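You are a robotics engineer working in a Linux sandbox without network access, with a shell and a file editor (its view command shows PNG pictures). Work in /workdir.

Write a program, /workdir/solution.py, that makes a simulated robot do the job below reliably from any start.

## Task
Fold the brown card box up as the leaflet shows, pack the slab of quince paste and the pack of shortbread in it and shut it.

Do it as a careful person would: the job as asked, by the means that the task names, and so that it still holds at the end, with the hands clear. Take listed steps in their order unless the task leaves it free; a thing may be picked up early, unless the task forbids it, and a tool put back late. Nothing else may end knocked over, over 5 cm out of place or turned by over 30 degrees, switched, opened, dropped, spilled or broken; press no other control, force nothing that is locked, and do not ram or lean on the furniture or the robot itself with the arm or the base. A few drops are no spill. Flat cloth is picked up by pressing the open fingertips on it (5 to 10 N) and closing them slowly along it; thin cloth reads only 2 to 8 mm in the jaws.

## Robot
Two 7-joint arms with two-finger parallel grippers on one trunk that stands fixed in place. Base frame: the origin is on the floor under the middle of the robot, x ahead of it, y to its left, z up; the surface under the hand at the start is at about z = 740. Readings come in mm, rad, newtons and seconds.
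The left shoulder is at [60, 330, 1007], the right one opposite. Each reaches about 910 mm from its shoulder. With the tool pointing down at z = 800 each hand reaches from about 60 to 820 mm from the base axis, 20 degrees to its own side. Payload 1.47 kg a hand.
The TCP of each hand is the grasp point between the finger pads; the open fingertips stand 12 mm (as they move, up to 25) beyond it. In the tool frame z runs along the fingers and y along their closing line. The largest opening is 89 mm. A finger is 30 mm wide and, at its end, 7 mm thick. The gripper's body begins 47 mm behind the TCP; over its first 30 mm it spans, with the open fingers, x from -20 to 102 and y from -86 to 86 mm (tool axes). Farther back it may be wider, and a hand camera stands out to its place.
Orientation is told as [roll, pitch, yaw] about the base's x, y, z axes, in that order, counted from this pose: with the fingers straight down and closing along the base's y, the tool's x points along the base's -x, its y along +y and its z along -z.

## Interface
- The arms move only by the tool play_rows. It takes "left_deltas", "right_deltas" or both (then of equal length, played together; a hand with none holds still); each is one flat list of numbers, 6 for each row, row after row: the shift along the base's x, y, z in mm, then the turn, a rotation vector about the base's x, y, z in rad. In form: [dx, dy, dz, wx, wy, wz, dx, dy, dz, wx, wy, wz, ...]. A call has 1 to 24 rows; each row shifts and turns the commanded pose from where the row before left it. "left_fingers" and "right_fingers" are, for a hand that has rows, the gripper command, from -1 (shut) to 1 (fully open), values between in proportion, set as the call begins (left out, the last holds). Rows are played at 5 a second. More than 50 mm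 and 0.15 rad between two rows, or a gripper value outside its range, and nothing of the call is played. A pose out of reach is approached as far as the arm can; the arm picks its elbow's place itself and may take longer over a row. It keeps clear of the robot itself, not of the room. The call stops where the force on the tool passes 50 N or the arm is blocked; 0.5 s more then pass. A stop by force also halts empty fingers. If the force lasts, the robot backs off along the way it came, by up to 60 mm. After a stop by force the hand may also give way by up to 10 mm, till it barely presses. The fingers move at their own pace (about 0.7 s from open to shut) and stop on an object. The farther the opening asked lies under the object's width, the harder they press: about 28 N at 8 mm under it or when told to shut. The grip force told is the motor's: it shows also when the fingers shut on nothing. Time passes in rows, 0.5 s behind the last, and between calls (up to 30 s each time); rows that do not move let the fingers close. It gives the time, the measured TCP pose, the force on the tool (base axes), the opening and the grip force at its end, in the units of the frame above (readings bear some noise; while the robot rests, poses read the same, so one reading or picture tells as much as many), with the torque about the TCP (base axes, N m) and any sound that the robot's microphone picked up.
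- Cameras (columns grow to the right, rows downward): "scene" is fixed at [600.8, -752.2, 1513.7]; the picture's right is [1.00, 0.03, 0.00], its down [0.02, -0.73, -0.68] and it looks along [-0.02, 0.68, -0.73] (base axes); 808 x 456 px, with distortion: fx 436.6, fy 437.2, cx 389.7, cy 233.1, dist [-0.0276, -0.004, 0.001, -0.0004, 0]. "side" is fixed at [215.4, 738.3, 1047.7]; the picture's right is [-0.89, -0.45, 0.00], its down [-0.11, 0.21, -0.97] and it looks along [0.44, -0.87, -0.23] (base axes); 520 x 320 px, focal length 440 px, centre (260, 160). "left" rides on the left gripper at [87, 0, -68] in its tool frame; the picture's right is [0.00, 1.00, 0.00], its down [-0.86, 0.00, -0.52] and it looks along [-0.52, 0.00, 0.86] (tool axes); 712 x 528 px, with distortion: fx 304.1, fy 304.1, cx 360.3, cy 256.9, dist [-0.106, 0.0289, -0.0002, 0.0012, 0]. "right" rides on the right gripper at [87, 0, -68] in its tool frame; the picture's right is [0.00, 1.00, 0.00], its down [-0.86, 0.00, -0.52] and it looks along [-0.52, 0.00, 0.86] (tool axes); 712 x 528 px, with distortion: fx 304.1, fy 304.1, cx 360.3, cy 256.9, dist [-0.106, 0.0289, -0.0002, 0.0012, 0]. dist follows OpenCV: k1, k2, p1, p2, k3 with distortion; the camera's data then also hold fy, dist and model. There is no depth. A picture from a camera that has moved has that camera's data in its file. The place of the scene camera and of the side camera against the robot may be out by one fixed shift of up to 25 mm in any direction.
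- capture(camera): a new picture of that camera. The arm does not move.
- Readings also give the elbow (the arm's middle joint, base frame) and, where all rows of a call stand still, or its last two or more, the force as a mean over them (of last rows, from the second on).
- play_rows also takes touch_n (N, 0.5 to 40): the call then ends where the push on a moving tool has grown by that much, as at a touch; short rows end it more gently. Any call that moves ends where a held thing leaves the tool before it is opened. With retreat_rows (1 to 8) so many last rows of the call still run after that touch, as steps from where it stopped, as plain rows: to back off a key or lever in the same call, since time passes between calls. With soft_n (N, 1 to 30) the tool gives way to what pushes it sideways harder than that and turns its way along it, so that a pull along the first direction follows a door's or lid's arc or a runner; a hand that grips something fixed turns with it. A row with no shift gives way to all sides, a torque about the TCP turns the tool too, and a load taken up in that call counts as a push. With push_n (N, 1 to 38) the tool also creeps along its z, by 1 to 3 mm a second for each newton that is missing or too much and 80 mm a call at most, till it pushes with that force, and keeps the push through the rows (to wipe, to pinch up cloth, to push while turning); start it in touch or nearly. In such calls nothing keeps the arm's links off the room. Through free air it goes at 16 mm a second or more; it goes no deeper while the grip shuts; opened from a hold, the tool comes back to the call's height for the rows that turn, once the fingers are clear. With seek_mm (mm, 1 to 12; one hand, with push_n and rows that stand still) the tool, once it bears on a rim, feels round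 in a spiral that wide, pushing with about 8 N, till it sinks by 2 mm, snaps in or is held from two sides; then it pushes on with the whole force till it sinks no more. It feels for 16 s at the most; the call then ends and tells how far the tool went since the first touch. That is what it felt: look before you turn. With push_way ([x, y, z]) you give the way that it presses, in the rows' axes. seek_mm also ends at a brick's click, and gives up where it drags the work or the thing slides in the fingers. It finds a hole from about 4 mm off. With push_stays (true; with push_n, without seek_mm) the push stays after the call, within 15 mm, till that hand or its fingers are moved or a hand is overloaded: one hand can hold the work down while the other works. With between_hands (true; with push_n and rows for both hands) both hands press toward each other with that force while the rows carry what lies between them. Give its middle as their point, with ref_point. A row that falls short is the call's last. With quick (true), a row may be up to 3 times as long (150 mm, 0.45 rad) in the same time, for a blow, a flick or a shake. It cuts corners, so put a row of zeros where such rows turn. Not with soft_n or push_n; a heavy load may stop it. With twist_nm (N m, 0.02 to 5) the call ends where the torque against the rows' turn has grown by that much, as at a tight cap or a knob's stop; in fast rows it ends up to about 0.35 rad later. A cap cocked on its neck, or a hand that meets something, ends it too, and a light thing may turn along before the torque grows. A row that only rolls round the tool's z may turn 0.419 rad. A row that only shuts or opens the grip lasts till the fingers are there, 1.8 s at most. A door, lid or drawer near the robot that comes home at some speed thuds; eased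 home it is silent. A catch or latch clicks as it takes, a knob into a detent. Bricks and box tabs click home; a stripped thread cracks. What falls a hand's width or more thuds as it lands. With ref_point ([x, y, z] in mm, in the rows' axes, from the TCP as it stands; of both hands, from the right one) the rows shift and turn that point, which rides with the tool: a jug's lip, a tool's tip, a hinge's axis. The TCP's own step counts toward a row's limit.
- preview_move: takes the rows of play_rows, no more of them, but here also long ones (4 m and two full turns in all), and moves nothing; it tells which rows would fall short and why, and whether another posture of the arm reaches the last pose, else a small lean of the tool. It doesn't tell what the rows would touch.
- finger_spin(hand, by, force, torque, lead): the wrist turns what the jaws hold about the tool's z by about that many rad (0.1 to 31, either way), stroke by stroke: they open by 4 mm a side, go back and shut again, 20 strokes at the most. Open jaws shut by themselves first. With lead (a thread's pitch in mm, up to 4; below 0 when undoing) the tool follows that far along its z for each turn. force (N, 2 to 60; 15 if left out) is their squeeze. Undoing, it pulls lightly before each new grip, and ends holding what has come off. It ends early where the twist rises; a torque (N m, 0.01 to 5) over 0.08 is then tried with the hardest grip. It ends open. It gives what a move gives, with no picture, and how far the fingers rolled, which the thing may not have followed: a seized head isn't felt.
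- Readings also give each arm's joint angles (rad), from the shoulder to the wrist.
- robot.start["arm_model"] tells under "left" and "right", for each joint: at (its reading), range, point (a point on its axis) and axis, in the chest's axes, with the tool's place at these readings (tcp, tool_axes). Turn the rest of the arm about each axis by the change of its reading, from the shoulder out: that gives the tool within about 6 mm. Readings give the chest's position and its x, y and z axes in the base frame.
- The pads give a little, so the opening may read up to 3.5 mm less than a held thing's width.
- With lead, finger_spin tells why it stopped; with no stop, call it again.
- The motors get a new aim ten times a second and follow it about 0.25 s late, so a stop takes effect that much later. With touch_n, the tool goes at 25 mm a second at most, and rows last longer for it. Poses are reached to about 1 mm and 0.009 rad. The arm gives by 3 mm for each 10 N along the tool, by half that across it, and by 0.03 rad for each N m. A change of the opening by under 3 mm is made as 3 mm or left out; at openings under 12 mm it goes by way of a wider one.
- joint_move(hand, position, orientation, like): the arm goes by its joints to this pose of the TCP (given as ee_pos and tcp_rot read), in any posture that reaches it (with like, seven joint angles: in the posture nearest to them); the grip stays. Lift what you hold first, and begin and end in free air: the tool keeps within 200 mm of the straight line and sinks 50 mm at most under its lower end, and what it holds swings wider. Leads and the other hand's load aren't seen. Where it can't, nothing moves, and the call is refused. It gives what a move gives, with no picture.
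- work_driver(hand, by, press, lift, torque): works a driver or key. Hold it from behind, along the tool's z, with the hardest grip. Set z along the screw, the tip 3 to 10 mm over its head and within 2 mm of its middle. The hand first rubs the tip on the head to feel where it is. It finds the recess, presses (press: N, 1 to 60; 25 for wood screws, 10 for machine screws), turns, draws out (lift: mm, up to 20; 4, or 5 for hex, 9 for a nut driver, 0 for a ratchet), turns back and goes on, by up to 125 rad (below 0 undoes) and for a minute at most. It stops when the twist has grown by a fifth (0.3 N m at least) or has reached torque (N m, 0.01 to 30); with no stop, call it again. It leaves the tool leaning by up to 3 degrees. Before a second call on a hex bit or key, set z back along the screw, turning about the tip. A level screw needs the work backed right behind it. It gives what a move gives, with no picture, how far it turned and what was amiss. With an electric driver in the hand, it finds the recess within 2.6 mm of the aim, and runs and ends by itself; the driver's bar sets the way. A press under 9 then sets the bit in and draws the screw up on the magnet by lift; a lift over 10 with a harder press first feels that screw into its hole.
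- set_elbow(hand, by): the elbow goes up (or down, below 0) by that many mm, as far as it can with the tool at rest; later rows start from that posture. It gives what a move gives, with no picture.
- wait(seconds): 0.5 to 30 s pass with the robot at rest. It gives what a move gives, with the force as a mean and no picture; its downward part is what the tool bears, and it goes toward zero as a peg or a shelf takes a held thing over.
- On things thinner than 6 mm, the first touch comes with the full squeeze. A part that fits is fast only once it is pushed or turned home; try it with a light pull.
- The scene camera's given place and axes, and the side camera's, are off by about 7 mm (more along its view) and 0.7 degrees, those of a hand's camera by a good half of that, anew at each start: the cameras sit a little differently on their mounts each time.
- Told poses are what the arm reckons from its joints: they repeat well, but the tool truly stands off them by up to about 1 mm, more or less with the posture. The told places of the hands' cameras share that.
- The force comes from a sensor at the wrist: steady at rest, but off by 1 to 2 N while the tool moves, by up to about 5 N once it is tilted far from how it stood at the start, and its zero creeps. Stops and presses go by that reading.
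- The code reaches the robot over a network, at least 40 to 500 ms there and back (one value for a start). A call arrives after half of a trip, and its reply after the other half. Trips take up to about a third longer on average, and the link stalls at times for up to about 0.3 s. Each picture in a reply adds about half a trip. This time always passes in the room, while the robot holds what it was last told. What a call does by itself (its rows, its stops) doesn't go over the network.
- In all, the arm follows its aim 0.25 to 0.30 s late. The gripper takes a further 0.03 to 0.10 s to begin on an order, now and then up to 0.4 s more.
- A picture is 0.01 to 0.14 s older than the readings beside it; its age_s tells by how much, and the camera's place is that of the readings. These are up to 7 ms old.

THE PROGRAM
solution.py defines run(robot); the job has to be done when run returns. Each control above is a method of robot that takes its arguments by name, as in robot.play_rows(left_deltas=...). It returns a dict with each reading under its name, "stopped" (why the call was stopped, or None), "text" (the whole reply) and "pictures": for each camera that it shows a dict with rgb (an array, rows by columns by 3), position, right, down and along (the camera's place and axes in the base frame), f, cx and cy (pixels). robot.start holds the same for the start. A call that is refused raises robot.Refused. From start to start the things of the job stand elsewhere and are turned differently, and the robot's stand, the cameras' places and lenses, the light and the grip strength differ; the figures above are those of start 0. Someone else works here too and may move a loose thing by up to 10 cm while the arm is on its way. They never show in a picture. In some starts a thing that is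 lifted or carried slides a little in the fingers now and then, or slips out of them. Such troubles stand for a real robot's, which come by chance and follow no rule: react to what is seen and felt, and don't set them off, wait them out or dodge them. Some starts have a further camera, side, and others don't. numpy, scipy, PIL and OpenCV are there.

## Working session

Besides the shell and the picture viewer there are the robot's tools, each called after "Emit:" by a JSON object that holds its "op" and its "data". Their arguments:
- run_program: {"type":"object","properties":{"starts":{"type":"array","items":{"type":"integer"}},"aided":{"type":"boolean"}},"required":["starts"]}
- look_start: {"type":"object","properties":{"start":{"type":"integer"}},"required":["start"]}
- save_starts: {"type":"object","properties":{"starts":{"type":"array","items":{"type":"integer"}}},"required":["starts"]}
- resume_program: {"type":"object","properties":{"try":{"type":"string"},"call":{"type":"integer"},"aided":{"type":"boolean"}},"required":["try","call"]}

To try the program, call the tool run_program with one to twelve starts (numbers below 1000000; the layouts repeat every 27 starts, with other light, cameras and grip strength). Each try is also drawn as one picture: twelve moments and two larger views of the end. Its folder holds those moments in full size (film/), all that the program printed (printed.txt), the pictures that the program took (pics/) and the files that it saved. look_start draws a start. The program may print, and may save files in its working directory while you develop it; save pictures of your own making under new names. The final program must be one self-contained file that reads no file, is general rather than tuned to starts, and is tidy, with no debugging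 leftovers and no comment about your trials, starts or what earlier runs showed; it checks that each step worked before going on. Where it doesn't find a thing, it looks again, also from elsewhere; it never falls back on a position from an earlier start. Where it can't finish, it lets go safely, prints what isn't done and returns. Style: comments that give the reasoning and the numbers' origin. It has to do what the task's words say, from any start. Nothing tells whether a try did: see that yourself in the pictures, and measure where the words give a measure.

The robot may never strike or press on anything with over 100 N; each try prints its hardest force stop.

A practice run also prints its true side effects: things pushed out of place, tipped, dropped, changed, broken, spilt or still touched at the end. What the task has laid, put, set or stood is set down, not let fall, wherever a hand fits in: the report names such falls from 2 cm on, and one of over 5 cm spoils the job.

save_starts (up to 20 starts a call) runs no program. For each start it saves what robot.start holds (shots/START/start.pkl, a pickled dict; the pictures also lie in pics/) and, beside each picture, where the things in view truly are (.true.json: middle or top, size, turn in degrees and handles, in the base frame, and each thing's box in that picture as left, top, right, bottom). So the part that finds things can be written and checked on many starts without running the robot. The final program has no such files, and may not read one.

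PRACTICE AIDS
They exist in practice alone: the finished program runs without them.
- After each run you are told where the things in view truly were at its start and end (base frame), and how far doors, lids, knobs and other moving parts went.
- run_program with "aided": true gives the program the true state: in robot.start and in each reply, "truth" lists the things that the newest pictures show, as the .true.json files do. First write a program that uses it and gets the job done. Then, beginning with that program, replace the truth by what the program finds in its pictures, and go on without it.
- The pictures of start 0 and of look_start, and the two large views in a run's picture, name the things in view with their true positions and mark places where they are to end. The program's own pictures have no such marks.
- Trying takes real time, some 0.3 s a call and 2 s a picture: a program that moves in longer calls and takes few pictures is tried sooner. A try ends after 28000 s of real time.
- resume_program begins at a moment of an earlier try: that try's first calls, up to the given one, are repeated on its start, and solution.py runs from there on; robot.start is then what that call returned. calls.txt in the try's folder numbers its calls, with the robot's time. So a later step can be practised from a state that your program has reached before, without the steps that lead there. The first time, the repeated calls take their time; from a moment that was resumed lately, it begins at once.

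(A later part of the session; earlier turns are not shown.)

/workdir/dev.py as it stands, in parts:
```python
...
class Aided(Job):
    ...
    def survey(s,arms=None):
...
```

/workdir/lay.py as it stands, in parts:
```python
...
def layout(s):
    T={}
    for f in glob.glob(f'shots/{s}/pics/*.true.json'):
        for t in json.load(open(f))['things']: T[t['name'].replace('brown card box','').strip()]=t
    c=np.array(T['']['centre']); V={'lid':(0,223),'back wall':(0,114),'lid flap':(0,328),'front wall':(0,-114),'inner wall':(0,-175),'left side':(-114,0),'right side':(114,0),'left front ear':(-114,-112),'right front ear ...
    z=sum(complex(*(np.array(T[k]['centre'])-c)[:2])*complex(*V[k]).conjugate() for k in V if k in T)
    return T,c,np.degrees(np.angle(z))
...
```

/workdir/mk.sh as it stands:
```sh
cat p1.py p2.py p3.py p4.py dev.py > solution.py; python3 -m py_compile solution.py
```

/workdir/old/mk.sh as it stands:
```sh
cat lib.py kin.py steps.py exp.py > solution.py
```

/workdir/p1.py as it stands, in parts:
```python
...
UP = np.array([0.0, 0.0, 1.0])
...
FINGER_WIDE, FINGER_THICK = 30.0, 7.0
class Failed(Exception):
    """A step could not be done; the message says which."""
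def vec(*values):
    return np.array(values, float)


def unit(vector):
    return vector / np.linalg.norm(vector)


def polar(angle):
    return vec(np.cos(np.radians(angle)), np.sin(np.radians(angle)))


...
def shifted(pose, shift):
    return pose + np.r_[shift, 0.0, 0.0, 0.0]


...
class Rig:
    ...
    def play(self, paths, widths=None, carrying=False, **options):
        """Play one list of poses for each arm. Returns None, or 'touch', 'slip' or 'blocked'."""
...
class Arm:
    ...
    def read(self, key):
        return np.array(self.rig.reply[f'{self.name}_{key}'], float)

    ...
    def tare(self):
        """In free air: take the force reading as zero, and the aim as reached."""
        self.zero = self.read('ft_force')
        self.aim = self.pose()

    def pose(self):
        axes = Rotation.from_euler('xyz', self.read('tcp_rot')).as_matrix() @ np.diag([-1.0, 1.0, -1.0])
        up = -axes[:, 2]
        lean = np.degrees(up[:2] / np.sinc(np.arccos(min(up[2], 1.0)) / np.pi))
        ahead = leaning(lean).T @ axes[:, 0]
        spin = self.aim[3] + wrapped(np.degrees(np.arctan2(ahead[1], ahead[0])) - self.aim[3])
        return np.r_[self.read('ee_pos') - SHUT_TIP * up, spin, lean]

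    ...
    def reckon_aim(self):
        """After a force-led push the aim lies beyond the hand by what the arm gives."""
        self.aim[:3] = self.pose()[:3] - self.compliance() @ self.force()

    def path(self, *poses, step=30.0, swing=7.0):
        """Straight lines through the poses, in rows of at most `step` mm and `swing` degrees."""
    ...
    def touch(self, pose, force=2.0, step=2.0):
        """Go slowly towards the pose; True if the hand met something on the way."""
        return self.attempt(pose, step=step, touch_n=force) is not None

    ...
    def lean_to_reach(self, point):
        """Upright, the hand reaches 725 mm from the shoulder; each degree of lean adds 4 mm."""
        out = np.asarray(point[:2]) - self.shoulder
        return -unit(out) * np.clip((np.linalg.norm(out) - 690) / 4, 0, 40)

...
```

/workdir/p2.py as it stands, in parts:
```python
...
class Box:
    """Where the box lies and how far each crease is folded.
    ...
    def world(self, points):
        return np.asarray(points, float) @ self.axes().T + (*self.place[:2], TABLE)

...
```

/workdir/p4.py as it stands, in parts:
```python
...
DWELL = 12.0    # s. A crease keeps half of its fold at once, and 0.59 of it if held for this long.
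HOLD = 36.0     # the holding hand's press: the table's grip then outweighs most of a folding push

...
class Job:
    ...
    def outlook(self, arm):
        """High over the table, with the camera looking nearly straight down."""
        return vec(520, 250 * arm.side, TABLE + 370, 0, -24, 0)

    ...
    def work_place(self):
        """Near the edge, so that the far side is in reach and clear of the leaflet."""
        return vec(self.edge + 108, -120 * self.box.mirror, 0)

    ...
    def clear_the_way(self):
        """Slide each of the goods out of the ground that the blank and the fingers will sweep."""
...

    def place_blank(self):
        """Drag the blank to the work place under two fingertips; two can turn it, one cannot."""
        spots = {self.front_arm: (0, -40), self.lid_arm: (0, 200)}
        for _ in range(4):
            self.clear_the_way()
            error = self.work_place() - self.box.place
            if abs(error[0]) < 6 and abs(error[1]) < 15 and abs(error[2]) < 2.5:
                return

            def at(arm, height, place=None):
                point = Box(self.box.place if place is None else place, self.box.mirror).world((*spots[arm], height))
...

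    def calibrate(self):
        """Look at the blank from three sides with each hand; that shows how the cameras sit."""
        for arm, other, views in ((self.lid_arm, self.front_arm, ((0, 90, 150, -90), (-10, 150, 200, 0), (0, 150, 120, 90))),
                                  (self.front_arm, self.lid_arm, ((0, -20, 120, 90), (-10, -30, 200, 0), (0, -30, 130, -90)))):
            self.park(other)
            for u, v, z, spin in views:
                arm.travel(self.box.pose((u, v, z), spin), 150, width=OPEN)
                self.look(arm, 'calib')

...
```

```bash
cd /workdir && cat runs/040_start14/log.txt | cut -c1-220; echo; tail -45 runs/040_start2/log.txt | cut -c1-220
```

```text
== find_all 0 0s
1 find_all:459 l(450 300 370) f(0 0 0) w89 r(450 -300 370) f(0 0 -0) w89  | 652 77 -21 t0 
2 find_all:462 l(520 250 370) f(-1 -0 0) w89  
3 find_all:462 r(519 -250 370) f(0 -0 0) w89  
   survey 454.0 652 77 -21 -1.0 [ 681. -362.   16.] [558. 351. 162.]
== place_blank 5 12s
6 slide_slab:476 F(-185 -224 109) f(1 -1 1) w89  
7 approach:789 F(-184 -223 90) f(0 0 -1) w89  
   slab pack of shortbread True [558. 351. 162.]
9 approach:789 F(-184 -223 44) f(0 0 -1) w89  
   slab pack of shortbread True [558. 351. 162.]
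11 slide_slab:479 F(-185 -223 29) f(-0 -0 0) w0  
12 slide_slab:480 F(-185 -223 16) f(-0 -0 0) w0 TOUCH 
13 slide_slab:481 F(-185 -223 16) f(0 -0 7) w0  
14 slide_slab:482 F(-214 -295 17) f(2 2 8) w0  
15 slide_slab:484 F(-213 -295 77) f(-0 0 0) w0  
16 clear_the_way:505 F(-184 -116 371) f(-0 0 -0) w89  
   survey 454.0 652 77 -21 -1.0 [ 681. -362.   16.] [556. 425. 153.]
19 place_blank:523 F(-0 -41 14) f(1 -0 0) w0 H(-0 200 13) f(-0 -0 0) w0  
20 place_blank:526 F(0 -40 3) f(-1 0 0) w0 TOUCH 
21 place_blank:527 F(0 -40 3) f(-1 -0 8) w0  
22 place_blank:526 H(-0 200 2) f(0 -0 0) w0 TOUCH 
23 place_blank:527 H(-0 200 2) f(0 -0 8) w0  
24 place_blank:532 F(-108 -46 3) f(3 -1 8) w0 H(-27 181 2) f(2 4 9) w0  | 611 108 -14 t0 
25 place_blank:535 F(-109 -47 42) f(-1 -0 -0) w0 Hf(2 3 8)  | 611 109 -14 t0 
26 place_blank:535 H(-27 181 43) f(0 0 -0) w0  
27 place_blank:536 F(-184 -115 370) f(-1 1 -0) w89 H(-8 353 370) f(0 -0 0) w89  
   survey 454.0 611 109 -14 -1.0 [ 681. -362.   16.] [556. 425. 153.]
30 place_blank:523 F(-1 -40 13) f(0 0 -0) w0 H(0 200 14) f(0 -0 0) w0  
31 place_blank:526 F(1 -40 3) f(-0 -0 1) w0 TOUCH 
32 place_blank:527 F(1 -40 3) f(1 0 6) w0  
33 place_blank:526 H(-0 200 2) f(0 -0 0) w0 TOUCH 
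34 place_blank:527 H(-0 200 2) f(1 -1 7) w0  
35 place_blank:532 F(-54 -38 3) f(4 -1 8) w0 H(-2 198 2) f(0 3 8) w0  | 605 113 -12 t0 
36 place_blank:535 F(-55 -38 43) f(-0 -0 0) w0 Hf(-1 4 8)  
37 place_blank:535 H(-2 198 42) f(0 0 -0) w0  
38 place_blank:536 F(-122 -115 370) f(-1 0 0) w89 H(-3 371 369) f(0 0 0) w89  
   survey 454.0 605 113 -12 -1.0 [ 681. -362.   16.] [556. 425. 153.]
41 place_blank:523 F(0 -41 14) f(-0 0 1) w0 H(1 200 13) f(-0 -0 -0) w0  
42 place_blank:526 F(-0 -39 3) f(0 -0 -0) w0 TOUCH 
43 place_blank:527 F(0 -39 3) f(1 -0 7) w0  
44 place_blank:526 H(-0 200 2) f(-0 -0 0) w0 TOUCH 
45 place_blank:527 H(-0 200 2) f(0 0 8) w0  
46 place_blank:532 F(-46 -36 2) f(5 -1 8) w0 H(-0 199 2) f(-1 3 8) w0  | 603 114 -12 t0 
47 place_blank:535 F(-47 -37 42) f(-0 -0 -1) w0 Hf(-1 3 8)  
48 place_blank:535 H(-1 200 41) f(0 -0 0) w0  
49 place_blank:536 F(-111 -116 370) f(-0 0 -1) w89 H(-6 373 370) f(-0 0 0) w89  
   survey 454.0 603 114 -12 -1.0 [ 681. -362.   16.] [556. 425. 153.]
52 place_blank:523 F(1 -40 15) f(0 0 0) w0 H(-0 200 14) f(-0 -0 0) w0  
53 place_blank:526 F(0 -39 2) f(0 -0 0) w0 TOUCH 
54 place_blank:527 F(0 -39 2) f(1 -0 8) w0  
55 place_blank:526 H(-1 200 2) f(-0 0 0) w0 TOUCH 
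56 place_blank:527 H(-1 200 2) f(0 0 8) w0  
57 place_blank:532 F(-44 -36 3) f(5 -0 8) w0 H(-1 200 2) f(-1 3 10) w0  | 602 114 -12 t0 
58 place_blank:535 F(-45 -36 42) f(0 0 -0) w0 Hf(-1 3 10)  
59 place_blank:535 H(-1 201 41) f(-0 0 -0) w0  
60 place_blank:536 F(-109 -116 371) f(-1 1 -0) w89 H(-5 373 369) f(0 0 0) w89  
   survey 454.0 602 114 -12 -1.0 [ 681. -362.   16.] [556. 425. 153.]
FAILED the blank could not be slid to the work place

28 place_blank:536 H(30 271 370) f(1 0 0) w89 F(-248 -146 369) f(0 -0 0) w89  
   survey 402.0 577 -95 20 1.0 [ 718. -357.   -7.] [682. 365.   0.]
31 place_blank:523 H(-0 200 14) f(0 -1 1) w0 F(1 -39 14) f(-0 -0 0) w0  
32 place_blank:526 F(0 -40 3) f(0 -0 0) w0 TOUCH 
33 place_blank:527 F(0 -40 3) f(2 -0 5) w0  
34 place_blank:526 H(-0 200 2) f(0 -0 0) w0 TOUCH 
35 place_blank:527 H(-0 200 2) f(-0 0 8) w0  
36 place_blank:532 H(-4 190 2) f(0 3 7) w0 F(-78 -40 3) f(4 -1 8) w0  | 561 -109 15 t0 
37 place_blank:535 Hf(0 3 8) F(-79 -40 42) f(0 0 -1) w0  
38 place_blank:535 H(-4 190 42) f(0 0 -0) w0  
39 place_blank:536 H(62 344 370) f(0 0 -0) w89 F(-105 -127 370) f(0 0 0) w89  
   survey 402.0 561 -109 15 1.0 [ 718. -357.   -7.] [682. 365.   0.]
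42 slide_slab:476 F(87 -281 110) f(-0 -0 0) w89  
43 approach:789 F(87 -280 90) f(-0 0 -0) w89  
   slab slab of quince paste True [ 718. -357.   -7.]
45 approach:789 F(86 -281 45) f(0 0 -0) w89  
   slab slab of quince paste True [ 718. -357.   -7.]
47 slide_slab:479 F(87 -281 28) f(-0 0 0) w0  
48 slide_slab:480 F(87 -280 17) f(-0 -0 1) w0 TOUCH 
49 slide_slab:481 F(87 -280 17) f(1 -1 6) w0  
50 slide_slab:482 F(85 -307 17) f(0 3 7) w0  
51 slide_slab:484 F(85 -308 77) f(-0 0 -0) w0  
52 clear_the_way:505 F(-76 -126 370) f(0 0 1) w88  
   survey 402.0 561 -109 15 1.0 [ 723. -382.   -5.] [682. 365.   0.]
55 place_blank:523 H(0 199 14) f(0 0 0) w0 F(-0 -39 14) f(0 -0 -0) w0  
56 place_blank:526 F(1 -40 3) f(-0 -0 0) w0 TOUCH 
57 place_blank:527 F(1 -40 3) f(1 0 7) w0  
58 place_blank:526 H(-0 200 2) f(-0 1 0) w0 TOUCH 
59 place_blank:527 H(-0 200 2) f(0 1 9) w0  
60 place_blank:532 H(-2 199 2) f(-0 3 7) w0 F(-57 -36 3) f(4 -1 9) w0  | 558 -111 14 t0 
61 place_blank:535 Hf(-0 3 7) F(-57 -37 41) f(-0 -0 0) w0  
62 place_blank:535 H(-2 199 41) f(0 1 -1) w0  
63 place_blank:536 H(54 358 370) f(-0 -0 1) w89 F(-77 -125 370) f(-0 0 0) w89  
   survey 402.0 558 -111 14 1.0 [ 723. -382.   -5.] [682. 365.   0.]
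66 place_blank:523 H(0 199 14) f(-1 -1 1) w0 F(0 -39 13) f(-0 0 0) w0  
67 place_blank:526 F(1 -40 3) f(0 0 0) w0 TOUCH 
68 place_blank:527 F(1 -40 2) f(2 0 6) w0  
69 place_blank:526 H(-0 200 2) f(0 -0 1) w0 TOUCH 
70 place_blank:527 H(-0 200 2) f(-0 -0 8) w0  
71 place_blank:532 H(0 199 2) f(-2 4 10) w0 F(-52 -35 2) f(5 -1 8) w0  | 557 -112 14 t0 
72 place_blank:535 Hf(-1 4 10) F(-52 -35 43) f(0 0 -0) w0  
73 place_blank:535 H(1 199 42) f(1 0 0) w0  
74 place_blank:536 H(52 359 370) f(-0 -1 -0) w89 F(-71 -126 371) f(0 0 0) w89  
   survey 402.0 557 -112 14 1.0 [ 723. -382.   -5.] [682. 365.   0.]
FAILED the blank could not be slid to the work place
```

```bash
cd /workdir && cat lay.py; python - <<'E'
import numpy as np, json, glob
from lay import *
for s in range(27):
    T,c,yaw=layout(s)[:3]
    a=np.radians(yaw); 
    print(s, np.round(c[:2]), round(yaw), end=' ')
    v=np.array([-np.sin(a),np.cos(a)])
    m=1 if v[1]>0 else -1
    for vv,sh in ((-170,(60,-330*m)),(325,(60,330*m))):
        p=c[:2]+vv*v; print(np.round(p), round(np.linalg.norm(p-sh)), end=' ')
    print()
E
```

```text
import json,glob,pickle,numpy as np
def layout(s):
    T={}
    for f in glob.glob(f'shots/{s}/pics/*.true.json'):
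        for t in json.load(open(f))['things']: T[t['name'].replace('brown card box','').strip()]=t
    c=np.array(T['']['centre']); V={'lid':(0,223),'back wall':(0,114),'lid flap':(0,328),'front wall':(0,-114),'inner wall':(0,-175),'left side':(-114,0),'right side':(114,0),'left front ear':(-114,-112),'right front ear':(114,-112),'left back ear':(-114,112),'right back ear':(114,112)}
    z=sum(complex(*(np.array(T[k]['centre'])-c)[:2])*complex(*V[k]).conjugate() for k in V if k in T)
    return T,c,np.degrees(np.angle(z))
if __name__=='__main__':
  for s in range(27):
    T,c,yaw=layout(s); st=pickle.load(open(f'shots/{s}/start.pkl','rb'))
    f=lambda k:('%4d %4d %4d'%(*T[k]['centre'][:2],(T[k]['yaw']+90)%180-90)) if k in T else '   ?    ?    ?'
    print('%2d box %4d %4d %4d | q'%(s,c[0],c[1],yaw),f('slab of quince paste'),'| s',f('pack of shortbread'),'| L',*np.round(st['left_ee_pos']).astype(int),'R',*np.round(st['right_ee_pos']).astype(int),'side' if 'side' in st['pictures'] else '')
0 [608. -78.] 7 [ 629. -247.] 575 [567. 244.] 514 
1 [572. -37.] -7 [ 551. -206.] 507 [612. 286.] 554 
2 [645.   9.] 0 [ 645. -161.] 609 [645. 334.] 585 
3 [613. -29.] -6 [ 594. -198.] 550 [650. 294.] 591 
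4 [ 572. -260.] 3 [ 582. -430.] 531 [554.  64.] 560 
5 [ 562. -204.] 7 [ 583. -373.] 525 [522. 119.] 508 
6 [647. -84.] 0 [ 647. -254.] 592 [647. 241.] 594 
7 [602. -91.] -15 [ 558. -255.] 504 [686. 223.] 635 
8 [653. -19.] 10 [ 682. -186.] 639 [597. 301.] 538 
9 [ 517. -196.] 12 [ 553. -362.] 494 [447. 121.] 440 
10 [ 570. -191.] 17 [ 619. -354.] 559 [477. 120.] 467 
11 [603. -88.] -16 [ 557. -252.] 503 [690. 225.] 639 
12 [643.  41.] 1 [ 647. -129.] 621 [635. 366.] 576 
13 [605.  46.] -11 [ 572. -121.] 553 [667. 365.] 608 
14 [652.  77.] 159 [712. 236.] 659 [ 537. -227.] 488 
15 [602. -15.] 165 [645. 149.] 613 [ 519. -329.] 459 
16 [ 576. -244.] -15 [ 533. -408.] 479 [659.  70.] 653 
17 [ 559. -123.] 2 [ 563. -293.] 505 [550. 202.] 507 
18 [611. -92.] 138 [726.  34.] 729 [ 392. -332.] 332 
19 [622.  55.] 160 [680. 215.] 630 [ 511. -251.] 458 
20 [ 538. -179.] 9 [ 565. -347.] 506 [486. 142.] 465 
21 [631. -96.] 8 [ 654. -264.] 598 [587. 226.] 537 
22 [653. -36.] -4 [ 640. -205.] 593 [678. 288.] 620 
23 [508.  46.] -165 [463. 210.] 421 [ 594. -268.] 537 
24 [ 486. -178.] 11 [ 519. -345.] 459 [423. 141.] 409 
25 [ 583. -139.] 2 [ 588. -309.] 528 [574. 186.] 533 
26 [ 636. -243.] 16 [ 682. -407.] 627 [548.  70.] 553 
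```

```bash
cd /workdir && python - <<'E'
s=open('p4.py').read()
s=s.replace("spots = {self.front_arm: (0, -40), self.lid_arm: (0, 200)}","spots = {self.front_arm: (0, -172), self.lid_arm: (0, 325)}")
open('p4.py','w').write(s)
E
sh mk.sh
```

```text
(no output)
```

Emit:
{"op": "run_program", "data": {"starts": [14,2], "aided": true}}

```text
start 14: the program ran to its end; ended at 112 s after 62 calls; force stops 0; side effects: none; picture: runs/041_start14/film.png
truly, at the start (base frame, mm): brown card box middle [652.0, 77.0, 741.0], turned 159.0 degrees; slab of quince paste middle [681.0, -362.0, 748.0], turned 16.0 degrees; brown card box inside top [651.0, 75.0, 743.0], turned 159.0 degrees; pack of shortbread middle [558.0, 351.0, 748.0], turned 162.0 degrees; brown card box right front ear middle [585.0, 222.0, 741.0], turned to -0.0 degrees (shut 90.0, open 0.0); brown card box right side middle [545.0, 117.0, 741.0], turned to -0.0 degrees (shut 90.0, open 0.0); brown card box front wall middle [692.0, 184.0, 741.0], turned to -0.0 degrees (shut 90.0, open 0.0); brown card box wall top middle [703.0, 213.0, 741.0], turned to -0.0 degrees (shut 90.0, open 0.0); brown card box inner wall middle [714.0, 241.0, 741.0], turned to -0.0 degrees (shut 90.0, open 0.0); brown card box right back ear middle [505.0, 12.0, 741.0], turned to 0.0 degrees (shut 90.0, open 0.0); brown card box right lid wing middle [475.0, -99.0, 741.0], turned to 0.0 degrees (shut 90.0, open 0.0); brown card box left front ear middle [798.0, 142.0, 741.0], turned to -0.0 degrees (shut 90.0, open 0.0); brown card box back wall middle [611.0, -30.0, 741.0], turned to -0.0 degrees (shut 90.0, open 0.0); brown card box left side middle [758.0, 36.0, 741.0], turned to -0.0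 degrees (shut 90.0, open 0.0); brown card box lid middle [573.0, -132.0, 741.0], turned to 0.0 degrees (shut 90.0, open 0.0); brown card box lid flap middle [536.0, -230.0, 741.0], turned to 0.0 degrees (shut 90.0, open 0.0)
truly, at the end (base frame, mm): brown card box middle [572.0, 120.0, 742.0], turned 178.0 degrees; slab of quince paste middle [681.0, -362.0, 748.0], turned 16.0 degrees; brown card box inside top [572.0, 119.0, 743.0], turned 178.0 degrees; pack of shortbread middle [556.0, 429.0, 748.0], turned 162.0 degrees; brown card box right front ear middle [462.0, 237.0, 742.0], turned to 0.0 degrees (shut 90.0, open 0.0); brown card box front wall middle [576.0, 234.0, 742.0], turned to -0.0 degrees (shut 90.0, open 0.0); brown card box wall top middle [577.0, 265.0, 742.0], turned to -0.1 degrees (shut 90.0, open 0.0); brown card box lid flap middle [560.0, -207.0, 741.0], turned to -0.0 degrees (shut 90.0, open 0.0); brown card box inner wall middle [578.0, 296.0, 742.0], turned to 0.2 degrees (shut 90.0, open 0.0); brown card box right side middle [458.0, 124.0, 742.0], turned to 0.0 degrees (shut 90.0, open 0.0); brown card box right lid wing middle [460.0, -102.0, 742.0], turned to 0.1 degrees (shut 90.0, open 0.0); brown card box lid middle [564.0, -103.0, 741.0], turned to 0.0 degrees (shut 90.0, open 0.0); brown card box left front ear middle [690.0, 229.0, 742.0], turned to 0.0 degrees (shut 90.0, open 0.0); brown card box left lid wing middle [667.0, -110.0, 742.0], turned to 0.0 degrees (shut 90.0, open 0.0); brown card box left side middle [686.0, 116.0, 742.0], turned to 0.0 degrees (shut 90.0, open 0.0)
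truly, parts that move: brown card box right front ear turns from 90 (shut) to 0 (open) degrees: -0 at the start, -0 to -0 on the way, 0 at the end; brown card box right side turns from 90 (shut) to 0 (open) degrees: -0 at the start, -0 to -0 on the way, 0 at the end; brown card box front wall turns from 90 (shut) to 0 (open) degrees: -0 at the start, -0 to -0 on the way, -0 at the end; brown card box wall top turns from 90 (shut) to 0 (open) degrees: -0 at the start, -0.2 to -0 on the way, -0.1 at the end; brown card box inner wall turns from 90 (shut) to 0 (open) degrees: -0 at the start, -0 to 0.2 on the way, 0.2 at the end; brown card box right back ear turns from 90 (shut) to 0 (open) degrees: 0 at the start, 0 to 0 on the way, 0 at the end; brown card box right lid wing turns from 90 (shut) to 0 (open) degrees: 0 at the start, 0 to 0.1 on the way, 0.1 at the end; brown card box left front ear turns from 90 (shut) to 0 (open) degrees: -0 at the start, -0 to -0 on the way, 0 at the end

start 2: the program ran to its end; ended at 144 s after 76 calls; force stops 0; side effects: none; picture: runs/041_start2/film.png
truly, at the start (base frame, mm): brown card box middle [645.0, 9.0, 741.0], turned 34.0 degrees; slab of quince paste middle [696.0, -336.0, 748.0], turned -7.0 degrees; brown card box inside top [644.0, 10.0, 743.0], turned 34.0 degrees; pack of shortbread middle [682.0, 365.0, 748.0], turned 0.0 degrees
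truly, at the end (base frame, mm): brown card box middle [521.0, -120.0, 742.0], turned 2.0 degrees; slab of quince paste middle [723.0, -382.0, 748.0], turned 1.0 degrees; brown card box inside top [521.0, -118.0, 743.0], turned 2.0 degrees; pack of shortbread middle [682.0, 365.0, 748.0], turned 0.0 degrees; brown card box wall top middle [526.0, -265.0, 742.0], turned to -0.1 degrees (shut 90.0, open 0.0); brown card box front wall middle [525.0, -234.0, 742.0], turned to -0.0 degrees (shut 90.0, open 0.0); brown card box inner wall middle [527.0, -295.0, 742.0], turned to 0.1 degrees (shut 90.0, open 0.0); brown card box lid flap middle [510.0, 208.0, 741.0], turned to -0.0 degrees (shut 90.0, open 0.0); brown card box left front ear middle [411.0, -236.0, 742.0], turned to 0.0 degrees (shut 90.0, open 0.0); brown card box right front ear middle [639.0, -228.0, 742.0], turned to 0.0 degrees (shut 90.0, open 0.0); brown card box lid middle [513.0, 104.0, 742.0], turned to 0.0 degrees (shut 90.0, open 0.0); brown card box left side middle [407.0, -124.0, 742.0], turned to 0.0 degrees (shut 90.0, open 0.0); brown card box right lid wing middle [616.0, 110.0, 742.0], turned to 0.1 degrees (shut 90.0, open 0.0); brown card box left lid wing middle [410.0, 103.0, 742.0], turned to 0.1 degrees (shut 90.0, open 0.0); brown card box right side middle [635.0, -116.0, 742.0], turned to -0.0 degrees (shut 90.0, open 0.0)
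truly, parts that move: brown card box lid flap turns from 90 (shut) to 0 (open) degrees: -0 at the start, -0 to -0 on the way, -0 at the end; brown card box lid turns from 90 (shut) to 0 (open) degrees: 0 at the start, 0 to 0 on the way, 0 at the end; brown card box left lid wing turns from 90 (shut) to 0 (open) degrees: 0 at the start, 0 to 0.2 on the way, 0.1 at the end; brown card box right lid wing turns from 90 (shut) to 0 (open) degrees: 0 at the start, 0 to 0.1 on the way, 0.1 at the end; brown card box back wall turns from 90 (shut) to 0 (open) degrees: -0 at the start, -0 to -0 on the way, 0 at the end; brown card box right back ear turns from 90 (shut) to 0 (open) degrees: 0 at the start, 0 to 0 on the way, 0 at the end; brown card box left back ear turns from 90 (shut) to 0 (open) degrees: 0 at the start, 0 to 0 on the way, 0 at the end; brown card box left front ear turns from 90 (shut) to 0 (open) degrees: -0 at the start, -0 to -0 on the way, 0 at the end
```

```bash
cd /workdir && grep -h "survey\|:532\|:526" runs/041_start14/log.txt runs/041_start2/log.txt | cut -c1-220
```

```text
   survey 454.0 652 77 -21 -1.0 [ 681. -362.   16.] [558. 351. 162.]
   survey 454.0 652 77 -21 -1.0 [ 681. -362.   16.] [556. 429. 162.]
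20 place_blank:526 F(1 -172 3) f(0 -0 1) w0 TOUCH 
22 place_blank:526 H(0 325 2) f(0 -0 1) w0 TOUCH 
24 place_blank:532 F(-154 -170 2) f(4 -0 9) w0 H(15 298 2) f(-0 3 8) w0  | 598 115 -7 t0 
   survey 454.0 598 115 -7 -1.0 [ 681. -362.   16.] [556. 429. 162.]
31 place_blank:526 F(1 -172 3) f(-0 -0 0) w0 TOUCH 
33 place_blank:526 H(0 325 2) f(-0 0 1) w0 TOUCH 
35 place_blank:532 F(-53 -171 3) f(3 0 6) w0 H(2 323 2) f(-2 2 8) w0  | 584 119 -4 t0 
   survey 454.0 584 119 -4 -1.0 [ 681. -362.   16.] [556. 429. 162.]
42 place_blank:526 F(0 -172 3) f(-0 -0 0) w0 TOUCH | 585 119 -4 t0 
44 place_blank:526 H(0 325 2) f(0 -0 0) w0 TOUCH | 584 119 -4 t0 
46 place_blank:532 F(-31 -171 2) f(3 -0 6) w0 H(0 324 2) f(-1 0 8) w0  | 577 119 -3 t0 
   survey 454.0 577 119 -3 -1.0 [ 681. -362.   16.] [556. 429. 162.]
53 place_blank:526 F(0 -172 3) f(0 0 -0) w0 TOUCH 
55 place_blank:526 H(-0 325 2) f(-0 -0 0) w0 TOUCH 
57 place_blank:532 F(-19 -172 3) f(3 0 6) w0 H(0 325 2) f(-1 -0 8) w0  | 572 120 -2 t0 
   survey 454.0 572 120 -2 -1.0 [ 681. -362.   16.] [556. 429. 162.]
   survey 402.0 645 9 34 1.0 [ 696. -336.   -7.] [682. 365.   0.]
   survey 402.0 645 9 34 1.0 [ 719. -357.   -7.] [682. 365.   0.]
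20 place_blank:526 F(-0 -172 4) f(0 -0 0) w0 TOUCH 
22 place_blank:526 H(-0 325 2) f(0 -0 0) w0 TOUCH 
24 place_blank:532 H(0 276 2) f(1 4 9) w0 F(-197 -181 3) f(4 0 9) w0  | 583 -70 16 t0 
25 place_blank:532 H(-4 241 2) f(1 3 8) w0 F(-275 -177 4) f(4 -0 9) w0  | 556 -108 9 t0 
   survey 402.0 555 -109 9 1.0 [ 719. -357.   -7.] [682. 365.   0.]
   survey 402.0 555 -109 9 1.0 [ 723. -382.    1.] [682. 365.   0.]
45 place_blank:526 F(0 -172 3) f(-0 -0 -0) w0 TOUCH 
47 place_blank:526 H(-0 325 2) f(0 -0 0) w0 TOUCH 
49 place_blank:532 H(1 318 2) f(-0 2 7) w0 F(-67 -174 3) f(3 0 7) w0  | 534 -117 4 t0 
   survey 402.0 534 -117 4 1.0 [ 723. -382.    1.] [682. 365.   0.]
56 place_blank:526 F(-0 -171 3) f(-0 -0 0) w0 TOUCH 
58 place_blank:526 H(-0 326 2) f(-0 0 0) w0 TOUCH 
60 place_blank:532 H(0 324 2) f(-1 1 8) w0 F(-33 -172 2) f(4 0 8) w0  | 525 -119 3 t0 
   survey 402.0 525 -119 3 1.0 [ 723. -382.    1.] [682. 365.   0.]
67 place_blank:526 F(0 -172 3) f(-0 -0 0) w0 TOUCH 
69 place_blank:526 H(-0 325 3) f(-0 0 0) w0 TOUCH 
71 place_blank:532 H(0 325 2) f(-1 0 9) w0 F(-19 -172 3) f(4 -1 7) w0  | 521 -120 2 t0 
   survey 402.0 521 -120 2 1.0 [ 723. -382.    1.] [682. 365.   0.]
```

```bash
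cd /workdir && python - <<'E'
s=open('p4.py').read()
a=s.index("    def place_blank(self):"); b=s.index("    def calibrate(self):")
new='''    def corner_fork(self, arm, su, sv):
        """Poses for a hand whose two fingertips stand on the table astride a corner of the blank's end.

        One fingertip is at the side edge; the other stays 3 mm off the end, for squeezed card buckles.
        """
        out = unit(vec(su, sv))
        middle = vec(57 * su, 339) if sv > 0 else vec(65 * su, -190.5)
        lean = np.linalg.norm(arm.lean_to_reach(self.box.world((*(middle + 30 * out), 0))))
        lean = -1.2 * lean * su * out       # only along the fingers' width, so that both tips stay down

        def at(place, back=0.0, height=0.0):
            point = (*(middle + back * out), height)
            return Box(place, self.box.mirror).pose(point, 45 * su * sv, lean, FORK, -FINGER_WIDE / 2 * out)
        return at

    def place_blank(self):
        """Push the blank to the work place by two corners; fingertips on top of it would only slip."""
        for _ in range(5):
            self.clear_the_way()
            start, target = self.box.place.copy(), self.work_place()
            error = target - start
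            if abs(error[0]) < 6 and abs(error[1]) < 15 and abs(error[2]) < 2:
                return
            # How far each end must go across the blank. Pushing one end swings the other back by 0.4 of it.
            across = error[:2] @ polar(start[2] + error[2] / 2) - self.box.mirror * np.radians(error[2]) * vec(-175, 325)
            sides = np.where(across + 0.4 * across[::-1] > 0, -1, 1)
            forks = {arm: self.corner_fork(arm, su, sv) for arm, su, sv in zip((self.front_arm, self.lid_arm), sides, (-1, 1))}
            self.rig.play({arm: arm.path(at(start, 18, 200), at(start, 18, 30), at(start, 18, 9), step=35)
                           for arm, at in forks.items()}, dict.fromkeys(forks, FORK))
            for arm, at in forks.items():
                arm.tare()
                arm.touch(at(start, 18, -4))
            count = int(max(np.linalg.norm(error[:2]) / 8, abs(error[2]) / 1.5)) + 2
            stages = [(start, back) for back in (12, 6, 0)] + [(place, 0) for place in np.linspace(start, target, count)]
            stages += [(target, 0), (target, 5), (target, 10)]
            self.rig.play({arm: [arm.aim + at(*stage) - at(start, 18) for stage in stages] for arm, at in forks.items()},
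                          push_n=3.0, push_way=[0.0, 0.0, -1.0])
            for arm in forks:
                arm.reckon_aim()
            self.rig.play({arm: arm.path(shifted(arm.aim, 150 * UP), self.outlook(arm), step=40) for arm in forks})
            self.survey()
        raise Failed('the blank could not be slid to the work place')

'''
s=s[:a]+new+s[b:]
s=s.replace("HOLD = 36.0 ","FORK = 43.0     # opening of a hand that stands astride a corner of the blank\nHOLD = 36.0 ")
open('p4.py','w').write(s)
E
sh mk.sh
```

```text
(no output)
```

Emit:
{"op": "run_program", "data": {"starts": [18,2], "aided": true}}

```text
start 18: the program ran to its end; ended at 444 s after 186 calls; force stops 0; side effects: treat box is still touched; picture: runs/042_start18/film.png
truly, at the start (base frame, mm): brown card box middle [611.0, -92.0, 741.0], turned 138.0 degrees; slab of quince paste middle [564.0, -538.0, 748.0], turned -29.0 degrees; brown card box inside top [610.0, -93.0, 743.0], turned 138.0 degrees; pack of shortbread middle [567.0, 227.0, 748.0], turned 66.0 degrees; brown card box right front ear middle [603.0, 68.0, 741.0], turned to -0.0 degrees (shut 90.0, open 0.0); brown card box inner wall middle [730.0, 38.0, 741.0], turned to -0.0 degrees (shut 90.0, open 0.0); brown card box wall top middle [709.0, 15.0, 741.0], turned to -0.0 degrees (shut 90.0, open 0.0); brown card box right side middle [527.0, -15.0, 741.0], turned to 0.0 degrees (shut 90.0, open 0.0); brown card box front wall middle [688.0, -8.0, 741.0], turned to -0.0 degrees (shut 90.0, open 0.0); brown card box right back ear middle [451.0, -99.0, 741.0], turned to 0.0 degrees (shut 90.0, open 0.0); brown card box left front ear middle [771.0, -86.0, 741.0], turned to -0.0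 degrees (shut 90.0, open 0.0); brown card box back wall middle [534.0, -177.0, 741.0], turned to -0.0 degrees (shut 90.0, open 0.0); brown card box left side middle [696.0, -169.0, 741.0], turned to -0.0 degrees (shut 90.0, open 0.0)
truly, at the end (base frame, mm): brown card box middle [509.0, 118.0, 741.0], turned -180.0 degrees; slab of quince paste middle [564.0, -538.0, 748.0], turned -29.0 degrees; brown card box inside top [509.0, 116.0, 743.0], turned -180.0 degrees; pack of shortbread middle [699.0, 360.0, 748.0], turned 66.0 degrees; brown card box back wall middle [510.0, 3.0, 742.0], turned to 0.5 degrees (shut 90.0, open 0.0); brown card box right back ear middle [449.0, 32.0, 772.0], turned to 87.0 degrees (shut 90.0, open 0.0); brown card box left back ear middle [571.0, 34.0, 772.0], turned to 87.8 degrees (shut 90.0, open 0.0); brown card box inner wall middle [508.0, 211.0, 799.0], turned to 59.4 degrees (shut 90.0, open 0.0); brown card box wall top middle [508.0, 238.0, 788.0], turned to 52.6 degrees (shut 90.0, open 0.0); brown card box right side middle [419.0, 117.0, 769.0], turned to 82.9 degrees (shut 90.0, open 0.0); brown card box left side middle [599.0, 118.0, 769.0], turned to 82.6 degrees (shut 90.0, open 0.0); brown card box front wall middle [508.0, 222.0, 763.0], turned to 51.1 degrees (shut 90.0, open 0.0); brown card box left front ear middle [569.0, 203.0, 773.0], turned to 86.3 degrees (shut 90.0, open 0.0); brown card box right front ear middle [447.0, 203.0, 772.0], turned to 85.5 degrees (shut 90.0, open 0.0); brown card box lid middle [511.0, -106.0, 742.0], turned to -0.6 degrees (shut 90.0, open 0.0); brown card box right lid wing middle [407.0, -110.0, 742.0], turned to 0.2 degrees (shut 90.0, open 0.0)
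truly, parts that move: brown card box right front ear turns from 90 (shut) to 0 (open) degrees: -0 at the start, -5.8 to 142.9 on the way, 85.5 at the end; brown card box inner wall turns from 90 (shut) to 0 (open) degrees: -0 at the start, -0 to 110.5 on the way, 59.4 at the end; brown card box wall top turns from 90 (shut) to 0 (open) degrees: -0 at the start, -0.1 to 98 on the way, 52.6 at the end; brown card box right side turns from 90 (shut) to 0 (open) degrees: 0 at the start, 0 to 137.5 on the way, 82.9 at the end; brown card box front wall turns from 90 (shut) to 0 (open) degrees: -0 at the start, -0 to 90.8 on the way, 51.1 at the end; brown card box right back ear turns from 90 (shut) to 0 (open) degrees: 0 at the start, -5.8 to 149.2 on the way, 87 at the end; brown card box left front ear turns from 90 (shut) to 0 (open) degrees: -0 at the start, -3.9 to 143.8 on the way, 86.3 at the end; brown card box back wall turns from 90 (shut) to 0 (open) degrees: -0 at the start, -1.6 to 2.2 on the way, 0.5 at the end

start 2: the program ran to its end; ended at 523 s after 206 calls; force stops 0; side effects: treat box is still touched; picture: runs/042_start2/film.png
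truly, at the start (base frame, mm): brown card box middle [645.0, 9.0, 741.0], turned 34.0 degrees; slab of quince paste middle [696.0, -336.0, 748.0], turned -7.0 degrees; brown card box inside top [644.0, 10.0, 743.0], turned 34.0 degrees; pack of shortbread middle [682.0, 365.0, 748.0], turned 0.0 degrees
truly, at the end (base frame, mm): brown card box middle [507.0, -121.0, 741.0], turned -1.0 degrees; slab of quince paste middle [517.0, -442.0, 748.0], turned -7.0 degrees; brown card box inside top [507.0, -119.0, 743.0], turned -1.0 degrees; pack of shortbread middle [682.0, 365.0, 748.0], turned 0.0 degrees; brown card box back wall middle [509.0, -7.0, 742.0], turned to 0.6 degrees (shut 90.0, open 0.0); brown card box inner wall middle [504.0, -262.0, 797.0], turned to 0.6 degrees (shut 90.0, open 0.0); brown card box left back ear middle [448.0, -35.0, 772.0], turned to 87.0 degrees (shut 90.0, open 0.0); brown card box right back ear middle [570.0, -38.0, 773.0], turned to 87.5 degrees (shut 90.0, open 0.0); brown card box left front ear middle [444.0, -207.0, 772.0], turned to 81.7 degrees (shut 90.0, open 0.0); brown card box wall top middle [504.0, -258.0, 767.0], turned to 58.4 degrees (shut 90.0, open 0.0); brown card box front wall middle [505.0, -233.0, 753.0], turned to 23.7 degrees (shut 90.0, open 0.0); brown card box right front ear middle [567.0, -207.0, 773.0], turned to 85.9 degrees (shut 90.0, open 0.0); brown card box left side middle [417.0, -119.0, 769.0], turned to 82.8 degrees (shut 90.0, open 0.0); brown card box right side middle [598.0, -122.0, 769.0], turned to 81.2 degrees (shut 90.0, open 0.0); brown card box lid middle [511.0, 102.0, 742.0], turned to -0.6 degrees (shut 90.0, open 0.0); brown card box right lid wing middle [614.0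, 104.0, 742.0], turned to 0.1 degrees (shut 90.0, open 0.0)
truly, parts that move: brown card box lid flap turns from 90 (shut) to 0 (open) degrees: -0 at the start, -0 to 0.2 on the way, 0.2 at the end; brown card box lid turns from 90 (shut) to 0 (open) degrees: 0 at the start, -0.6 to 1.2 on the way, -0.6 at the end; brown card box left lid wing turns from 90 (shut) to 0 (open) degrees: 0 at the start, 0 to 0.2 on the way, 0.2 at the end; brown card box right lid wing turns from 90 (shut) to 0 (open) degrees: 0 at the start, 0 to 0.2 on the way, 0.1 at the end; brown card box back wall turns from 90 (shut) to 0 (open) degrees: -0 at the start, -1.6 to 2.5 on the way, 0.6 at the end; brown card box right back ear turns from 90 (shut) to 0 (open) degrees: 0 at the start, -3.2 to 148.8 on the way, 87.5 at the end; brown card box left back ear turns from 90 (shut) to 0 (open) degrees: 0 at the start, -7.8 to 149.6 on the way, 87 at the end; brown card box left front ear turns from 90 (shut) to 0 (open) degrees: -0 at the start, -7.9 to 144.3 on the way, 81.7 at the end
```

```bash
cd /workdir && grep -h "survey\|==\|FAILED\|look" runs/042_start18/log.txt runs/042_start2/log.txt | cut -c1-160 | grep -v "calib\|preear"; sed -n '/== fold_front/,$p' runs/042_start18/log.txt | cut -c1-200 | sed 's/S[nf]=8[0-9] //g; s/E[nf][FB]=8[0-9] //g'
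```

```text
== find_all 0 0s
   survey 406.0 611 -92 -42 -1.0 [ 564. -538.  -29.] [567. 227.  66.]
== place_blank 5 12s
   survey 406.0 611 -92 -42 -1.0 [ 564. -538.  -29.] [699. 360.  66.]
   survey 406.0 510 117 0 -1.0 [ 564. -538.  -29.] [699. 360.  66.]
== fold_sides 40 80s
   look prehold | 510 117 0 t0 
   look preprise | 510 117 0 t0 
   look prised | 508 117 1 t0 Sf=14
   look folded | 508 117 1 t0 Sf=81
   look preprise | 508 117 1 t0 Sf=81
   look prised | 511 117 0 t0 Sn=18 Sf=81
   look folded | 511 117 0 t0 Sn=82 Sf=81
== fold_ears 89 190s
   look prehold | 509 116 0 t0 Sn=82 Sf?81
   look ear | 509 116 0 t0 Sn=80 EnF=85 Sf?81
   look ear | 509 116 -0 t0 Sn?80 EnF=85 Sf=79 EfF=86
   look ear | 509 116 0 t0 Sn=80 EnF=85 Sf=80 EfF=86 EfB=88
   look ear | 509 116 0 t0 Sn=81 EnF=85 EnB=87 Sf=80 EfF=86 EfB=88
== fold_front 138 345s
   look prehold | 509 116 0 t0 Sn=81 EnF=85 EnB=87 Sf=80 EfF=86 EfB=88
   look preprise | 509 116 0 t0 Sn=80 EnF=85 EnB=88 Sf=80 EfF=86 EfB=88
   look prised | 509 116 0 t0 TO=10 Sn=81 EnF=85 EnB=87 Sf=80 EfF=86 EfB=88
   look walltop | 509 117 0 t0 FR=35 TO=44 IN=3 Sn=81 EnF=85 EnB=87 Sf=80 EfF=86 EfB=88
   look tucked | 509 118 0 t0 FR=52 TO=53 IN=59 Sn=83 EnF=85 EnB=87 Sf=83 EfF=86 EfB=88
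FAILED the tabs of the inner wall did not click into their slots
== find_all 0 0s
   survey 402.0 645 9 34 1.0 [ 696. -336.   -7.] [682. 365.   0.]
== place_blank 5 12s
   survey 402.0 645 9 34 1.0 [ 719. -357.   -7.] [682. 365.   0.]
   survey 402.0 566 -125 10 1.0 [ 719. -357.   -7.] [682. 365.   0.]
   survey 402.0 566 -125 10 1.0 [ 517. -442.   -7.] [682. 365.   0.]
   survey 402.0 509 -120 -0 1.0 [ 517. -442.   -7.] [682. 365.   0.]
== fold_sides 60 123s
   look prehold | 509 -120 -0 t0 
   look preprise | 509 -120 -0 t0 
   look prised | 508 -120 -1 t0 Sf=16
   look folded | 508 -120 -1 t0 Sf=81
   look preprise | 508 -120 -1 t0 Sf=81
   look prised | 510 -120 -0 t0 Sn=18 Sf=81
   look folded | 510 -120 -0 t0 Sn=82 Sf=81
== fold_ears 109 245s
   look prehold | 509 -120 0 t0 Sn=82 Sf?81
   look ear | 509 -120 0 t0 Sn=81 EnF=84 Sf?81
   look ear | 509 -120 0 t0 Sn?81 EnF=84 Sf=79 EfF=86
   look ear | 509 -120 -0 t0 Sn=81 EnF=84 Sf=80 EfF=86 EfB=88
   look ear | 509 -120 -0 t0 Sn=81 EnF=84 EnB=87 Sf=80 EfF=86 EfB=88
== fold_front 157 408s
   look prehold | 509 -120 -0 t0 Sn=81 EnF=84 EnB=87 Sf=80 EfF=86 EfB=88
   look preprise | 509 -120 -0 t0 Sn=81 EnF=84 EnB=88 Sf=80 EfF=86 EfB=88
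   look prised | 509 -120 -0 t0 TO=9 Sn=81 EnF=84 EnB=88 Sf=80 EfF=86 EfB=88
   look walltop | 509 -120 -0 t0 FR=23 TO=60 Sn=82 EnF=84 EnB=87 Sf=81 EfF=86 EfB=88
   look tucked | 509 -120 0 t0 FR=30 TO=62 Sn=83 EnF=84 EnB=87 Sf=81 EfF=86 EfB=88
FAILED the tabs of the inner wall did not click into their slots
== fold_front 138 345s
139 hold:573 H(-0 49 101) f(0 -0 0) w0  | 509 116 0 t0 EfB=88
   look prehold | 509 116 0 t0 EfB=88
141 hold:575 H(0 50 17) f(-0 0 -0) w0  
142 hold:576 H(0 50 10) f(-0 0 0) w0 TOUCH 
143 hold:578 H(0 50 10) f(1 -0 35) w0  
144 prise:600 F(-1 -161 81) f(0 1 0) w89 Hf(1 -0 35)  
145 brace:587 H(0 50 10) f(1 6 35) w0  | 509 116 0 t0 EfB=88
   look preprise | 509 116 0 t0 EfB=88
147 meet_edge:593 F(1 -162 -5) f(0 -0 -0) w89 Hf(1 6 35)  
148 meet_edge:594 F(0 -162 -9) f(0 -0 0) w89 Hf(0 6 35) TOUCH 
149 meet_edge:595 F(0 -156 -9) f(1 -4 -0) w89 Hf(1 6 35)  
150 prise:605 F(0 -156 -10) f(1 -11 0) w89 Hf(1 7 35)  
151 prise:607 F(1 -138 34) f(0 -7 3) w89 Hf(1 6 34)  | 509 116 0 t0 TO=31 IN=15 EfB=88
152 prise:609 F(1 -157 34) f(-0 -0 -0) w89 Hf(1 6 34)  | 509 116 0 t0 TO=10 EfB=88
153 brace:587 H(-0 51 10) f(-1 3 35) w0  | 509 116 0 t0 TO=10 EfB=88
   look prised | 509 116 0 t0 TO=10 EfB=88
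155 meet_edge:593 F(1 -163 -5) f(0 0 0) w89 Hf(-2 3 35)  
156 meet_edge:594 F(-1 -163 -9) f(0 0 -0) w89 Hf(-2 3 35) TOUCH 
157 meet_edge:595 F(0 -155 -9) f(1 -1 0) w89 Hf(-1 3 34)  
158 raise_front:685 F(-0 -126 54) f(0 -1 -1) w89 Hf(-1 3 34)  | 509 116 0 t0 FR=24 TO=23 IN=9 EfB=88
159 raise_front:687 F(0 -82 71) f(1 -2 2) w89 Hf(-1 3 35)  | 509 116 0 t0 FR=45 TO=33 IN=12 EfB=88
160 raise_front:688 F(-0 -75 85) f(-0 -2 -0) w30 Hf(-1 3 35)  | 509 116 0 t0 FR=79 TO=21 IN=6 EfB=88
161 crease_wall_top:697 F(-0 -86 48) f(1 -2 1) w17 Hf(-1 3 35)  | 509 116 0 t0 FR=83 TO=14 EfB=88
162 crease_wall_top:698 F(1 -139 21) f(-0 -0 4) w17 Hf(-2 3 35)  | 509 116 0 t0 FR=17 TO=77 IN=12 EfB=88
163 crease_wall_top:699 Ff(0 0 4) Hf(-1 3 34)  | 509 117 0 t0 FR=16 TO=77 IN=12 EfB=88
164 crease_wall_top:700 F(0 -134 40) f(0 -0 -0) w16 Hf(-1 3 34)  | 509 117 0 t0 FR=35 TO=44 IN=3 EfB=88
165 crease_wall_top:701 F(1 -135 40) f(0 0 -0) w60 Hf(-1 3 34)  
166 crease_wall_top:702 F(-2 -135 120) f(0 0 -0) w60 Hf(-1 3 34)  
   look walltop | 509 117 0 t0 FR=35 TO=44 IN=3 EfB=88
168 tuck_inner_wall:714 F(0 -179 110) f(0 0 0) w42 Hf(-1 3 34)  
169 tuck_inner_wall:715 F(0 -155 54) f(0 -0 -0) w42 Hf(-1 2 34)  | 509 117 0 t0 FR=39 TO=45 IN=3 EfB=88
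170 tuck_inner_wall:716 F(-0 -76 64) f(1 -1 1) w42 Hf(-1 3 34)  | 509 117 0 t0 FR=85 TO=59 IN=6 EnF=92 EfF=93 EfB=88
171 tuck_inner_wall:717 F(-0 -68 53) f(-1 1 8) w43 Hf(-1 2 34)  | 509 117 0 t0 FR=91 TO=68 IN=16 EnF=104 EfF=106 EfB=88
172 tuck_inner_wall:718 F(-0 -68 13) f(0 1 3) w42 Hf(-1 2 34)  | 509 117 0 t0 FR=90 TO=98 IN=43 Sn=90 EnF=92 Sf=90 EfF=92 EfB=88
173 tuck_inner_wall:718 F(-0 -68 6) f(0 3 1) w43 Hf(-1 3 34)  | 509 117 0 t0 FR=90 TO=98 IN=44 Sn=90 EnF=91 Sf=90 EfF=91 EfB=88
174 tuck_inner_wall:720 F(-1 -74 5) f(2 4 -5) w31 Hf(-1 2 34)  | 509 117 0 t0 FR=89 TO=96 IN=60 Sn=90 EnF=90 Sf=90 EfF=90 EfB=88
175 tuck_inner_wall:720 F(-1 -77 6) f(2 6 0) w24 Hf(-2 2 35)  | 509 117 0 t1 FR=89 TO=87 IN=77 Sn=90 EnF=90 Sf=90 EfF=90 EfB=88
176 tuck_inner_wall:720 F(-1 -80 6) f(2 5 -0) w18 Hf(-1 2 35)  | 509 117 0 t1 FR=89 TO=75 IN=95 Sn=90 EnF=90 Sf=90 EfF=90 EfB=88
177 tuck_inner_wall:720 F(-1 -84 6) f(2 4 0) w11 Hf(-2 1 34)  | 509 118 0 t1 FR=90 TO=70 IN=108 Sn=90 EnF=90 Sf=90 EfF=90 EfB=88
178 tuck_inner_wall:720 F(-1 -85 5) f(1 4 -0) w9 Hf(-1 1 35)  | 509 118 0 t1 FR=90 TO=70 IN=110 Sn=90 EnF=90 Sf=90 EfF=90 EfB=88
179 tuck_inner_wall:721 F(0 -84 9) f(1 1 0) w30 Hf(-1 1 34)  | 509 118 0 t0 FR=89 TO=71 IN=96 EnF=90 EfF=90 EfB=88
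180 tuck_inner_wall:722 F(1 -84 102) f(0 0 0) w30 Hf(-1 1 33)  | 509 118 0 t0 FR=52 TO=53 IN=59 EfB=88
   look tucked | 509 118 0 t0 FR=52 TO=53 IN=59 EfB=88
182 press_tabs_home:728 F(-1 -81 69) f(0 -0 0) w0 Hf(-1 1 34)  
183 press_tabs_home:730 F(-0 -82 64) f(-0 0 0) w0 Hf(-1 1 34) TOUCH | 509 118 0 t0 FR=52 TO=53 IN=58 EfB=88
184 press_tabs_home:733 F(-0 -81 63) f(1 1 10) w0 Hf(-1 1 34)  | 509 118 0 t0 FR=52 TO=53 IN=59 EfB=88
185 press_tabs_home:733 F(-0 -81 62) f(3 2 17) w0 Hf(-1 1 34)  | 509 118 0 t0 FR=52 TO=53 IN=61 EfB=88
186 press_tabs_home:734 F(-0 -81 122) f(0 -0 -0) w0 Hf(-1 1 34)  | 509 118 0 t0 FR=51 TO=53 IN=59 EfB=88
FAILED the tabs of the inner wall did not click into their slots
```

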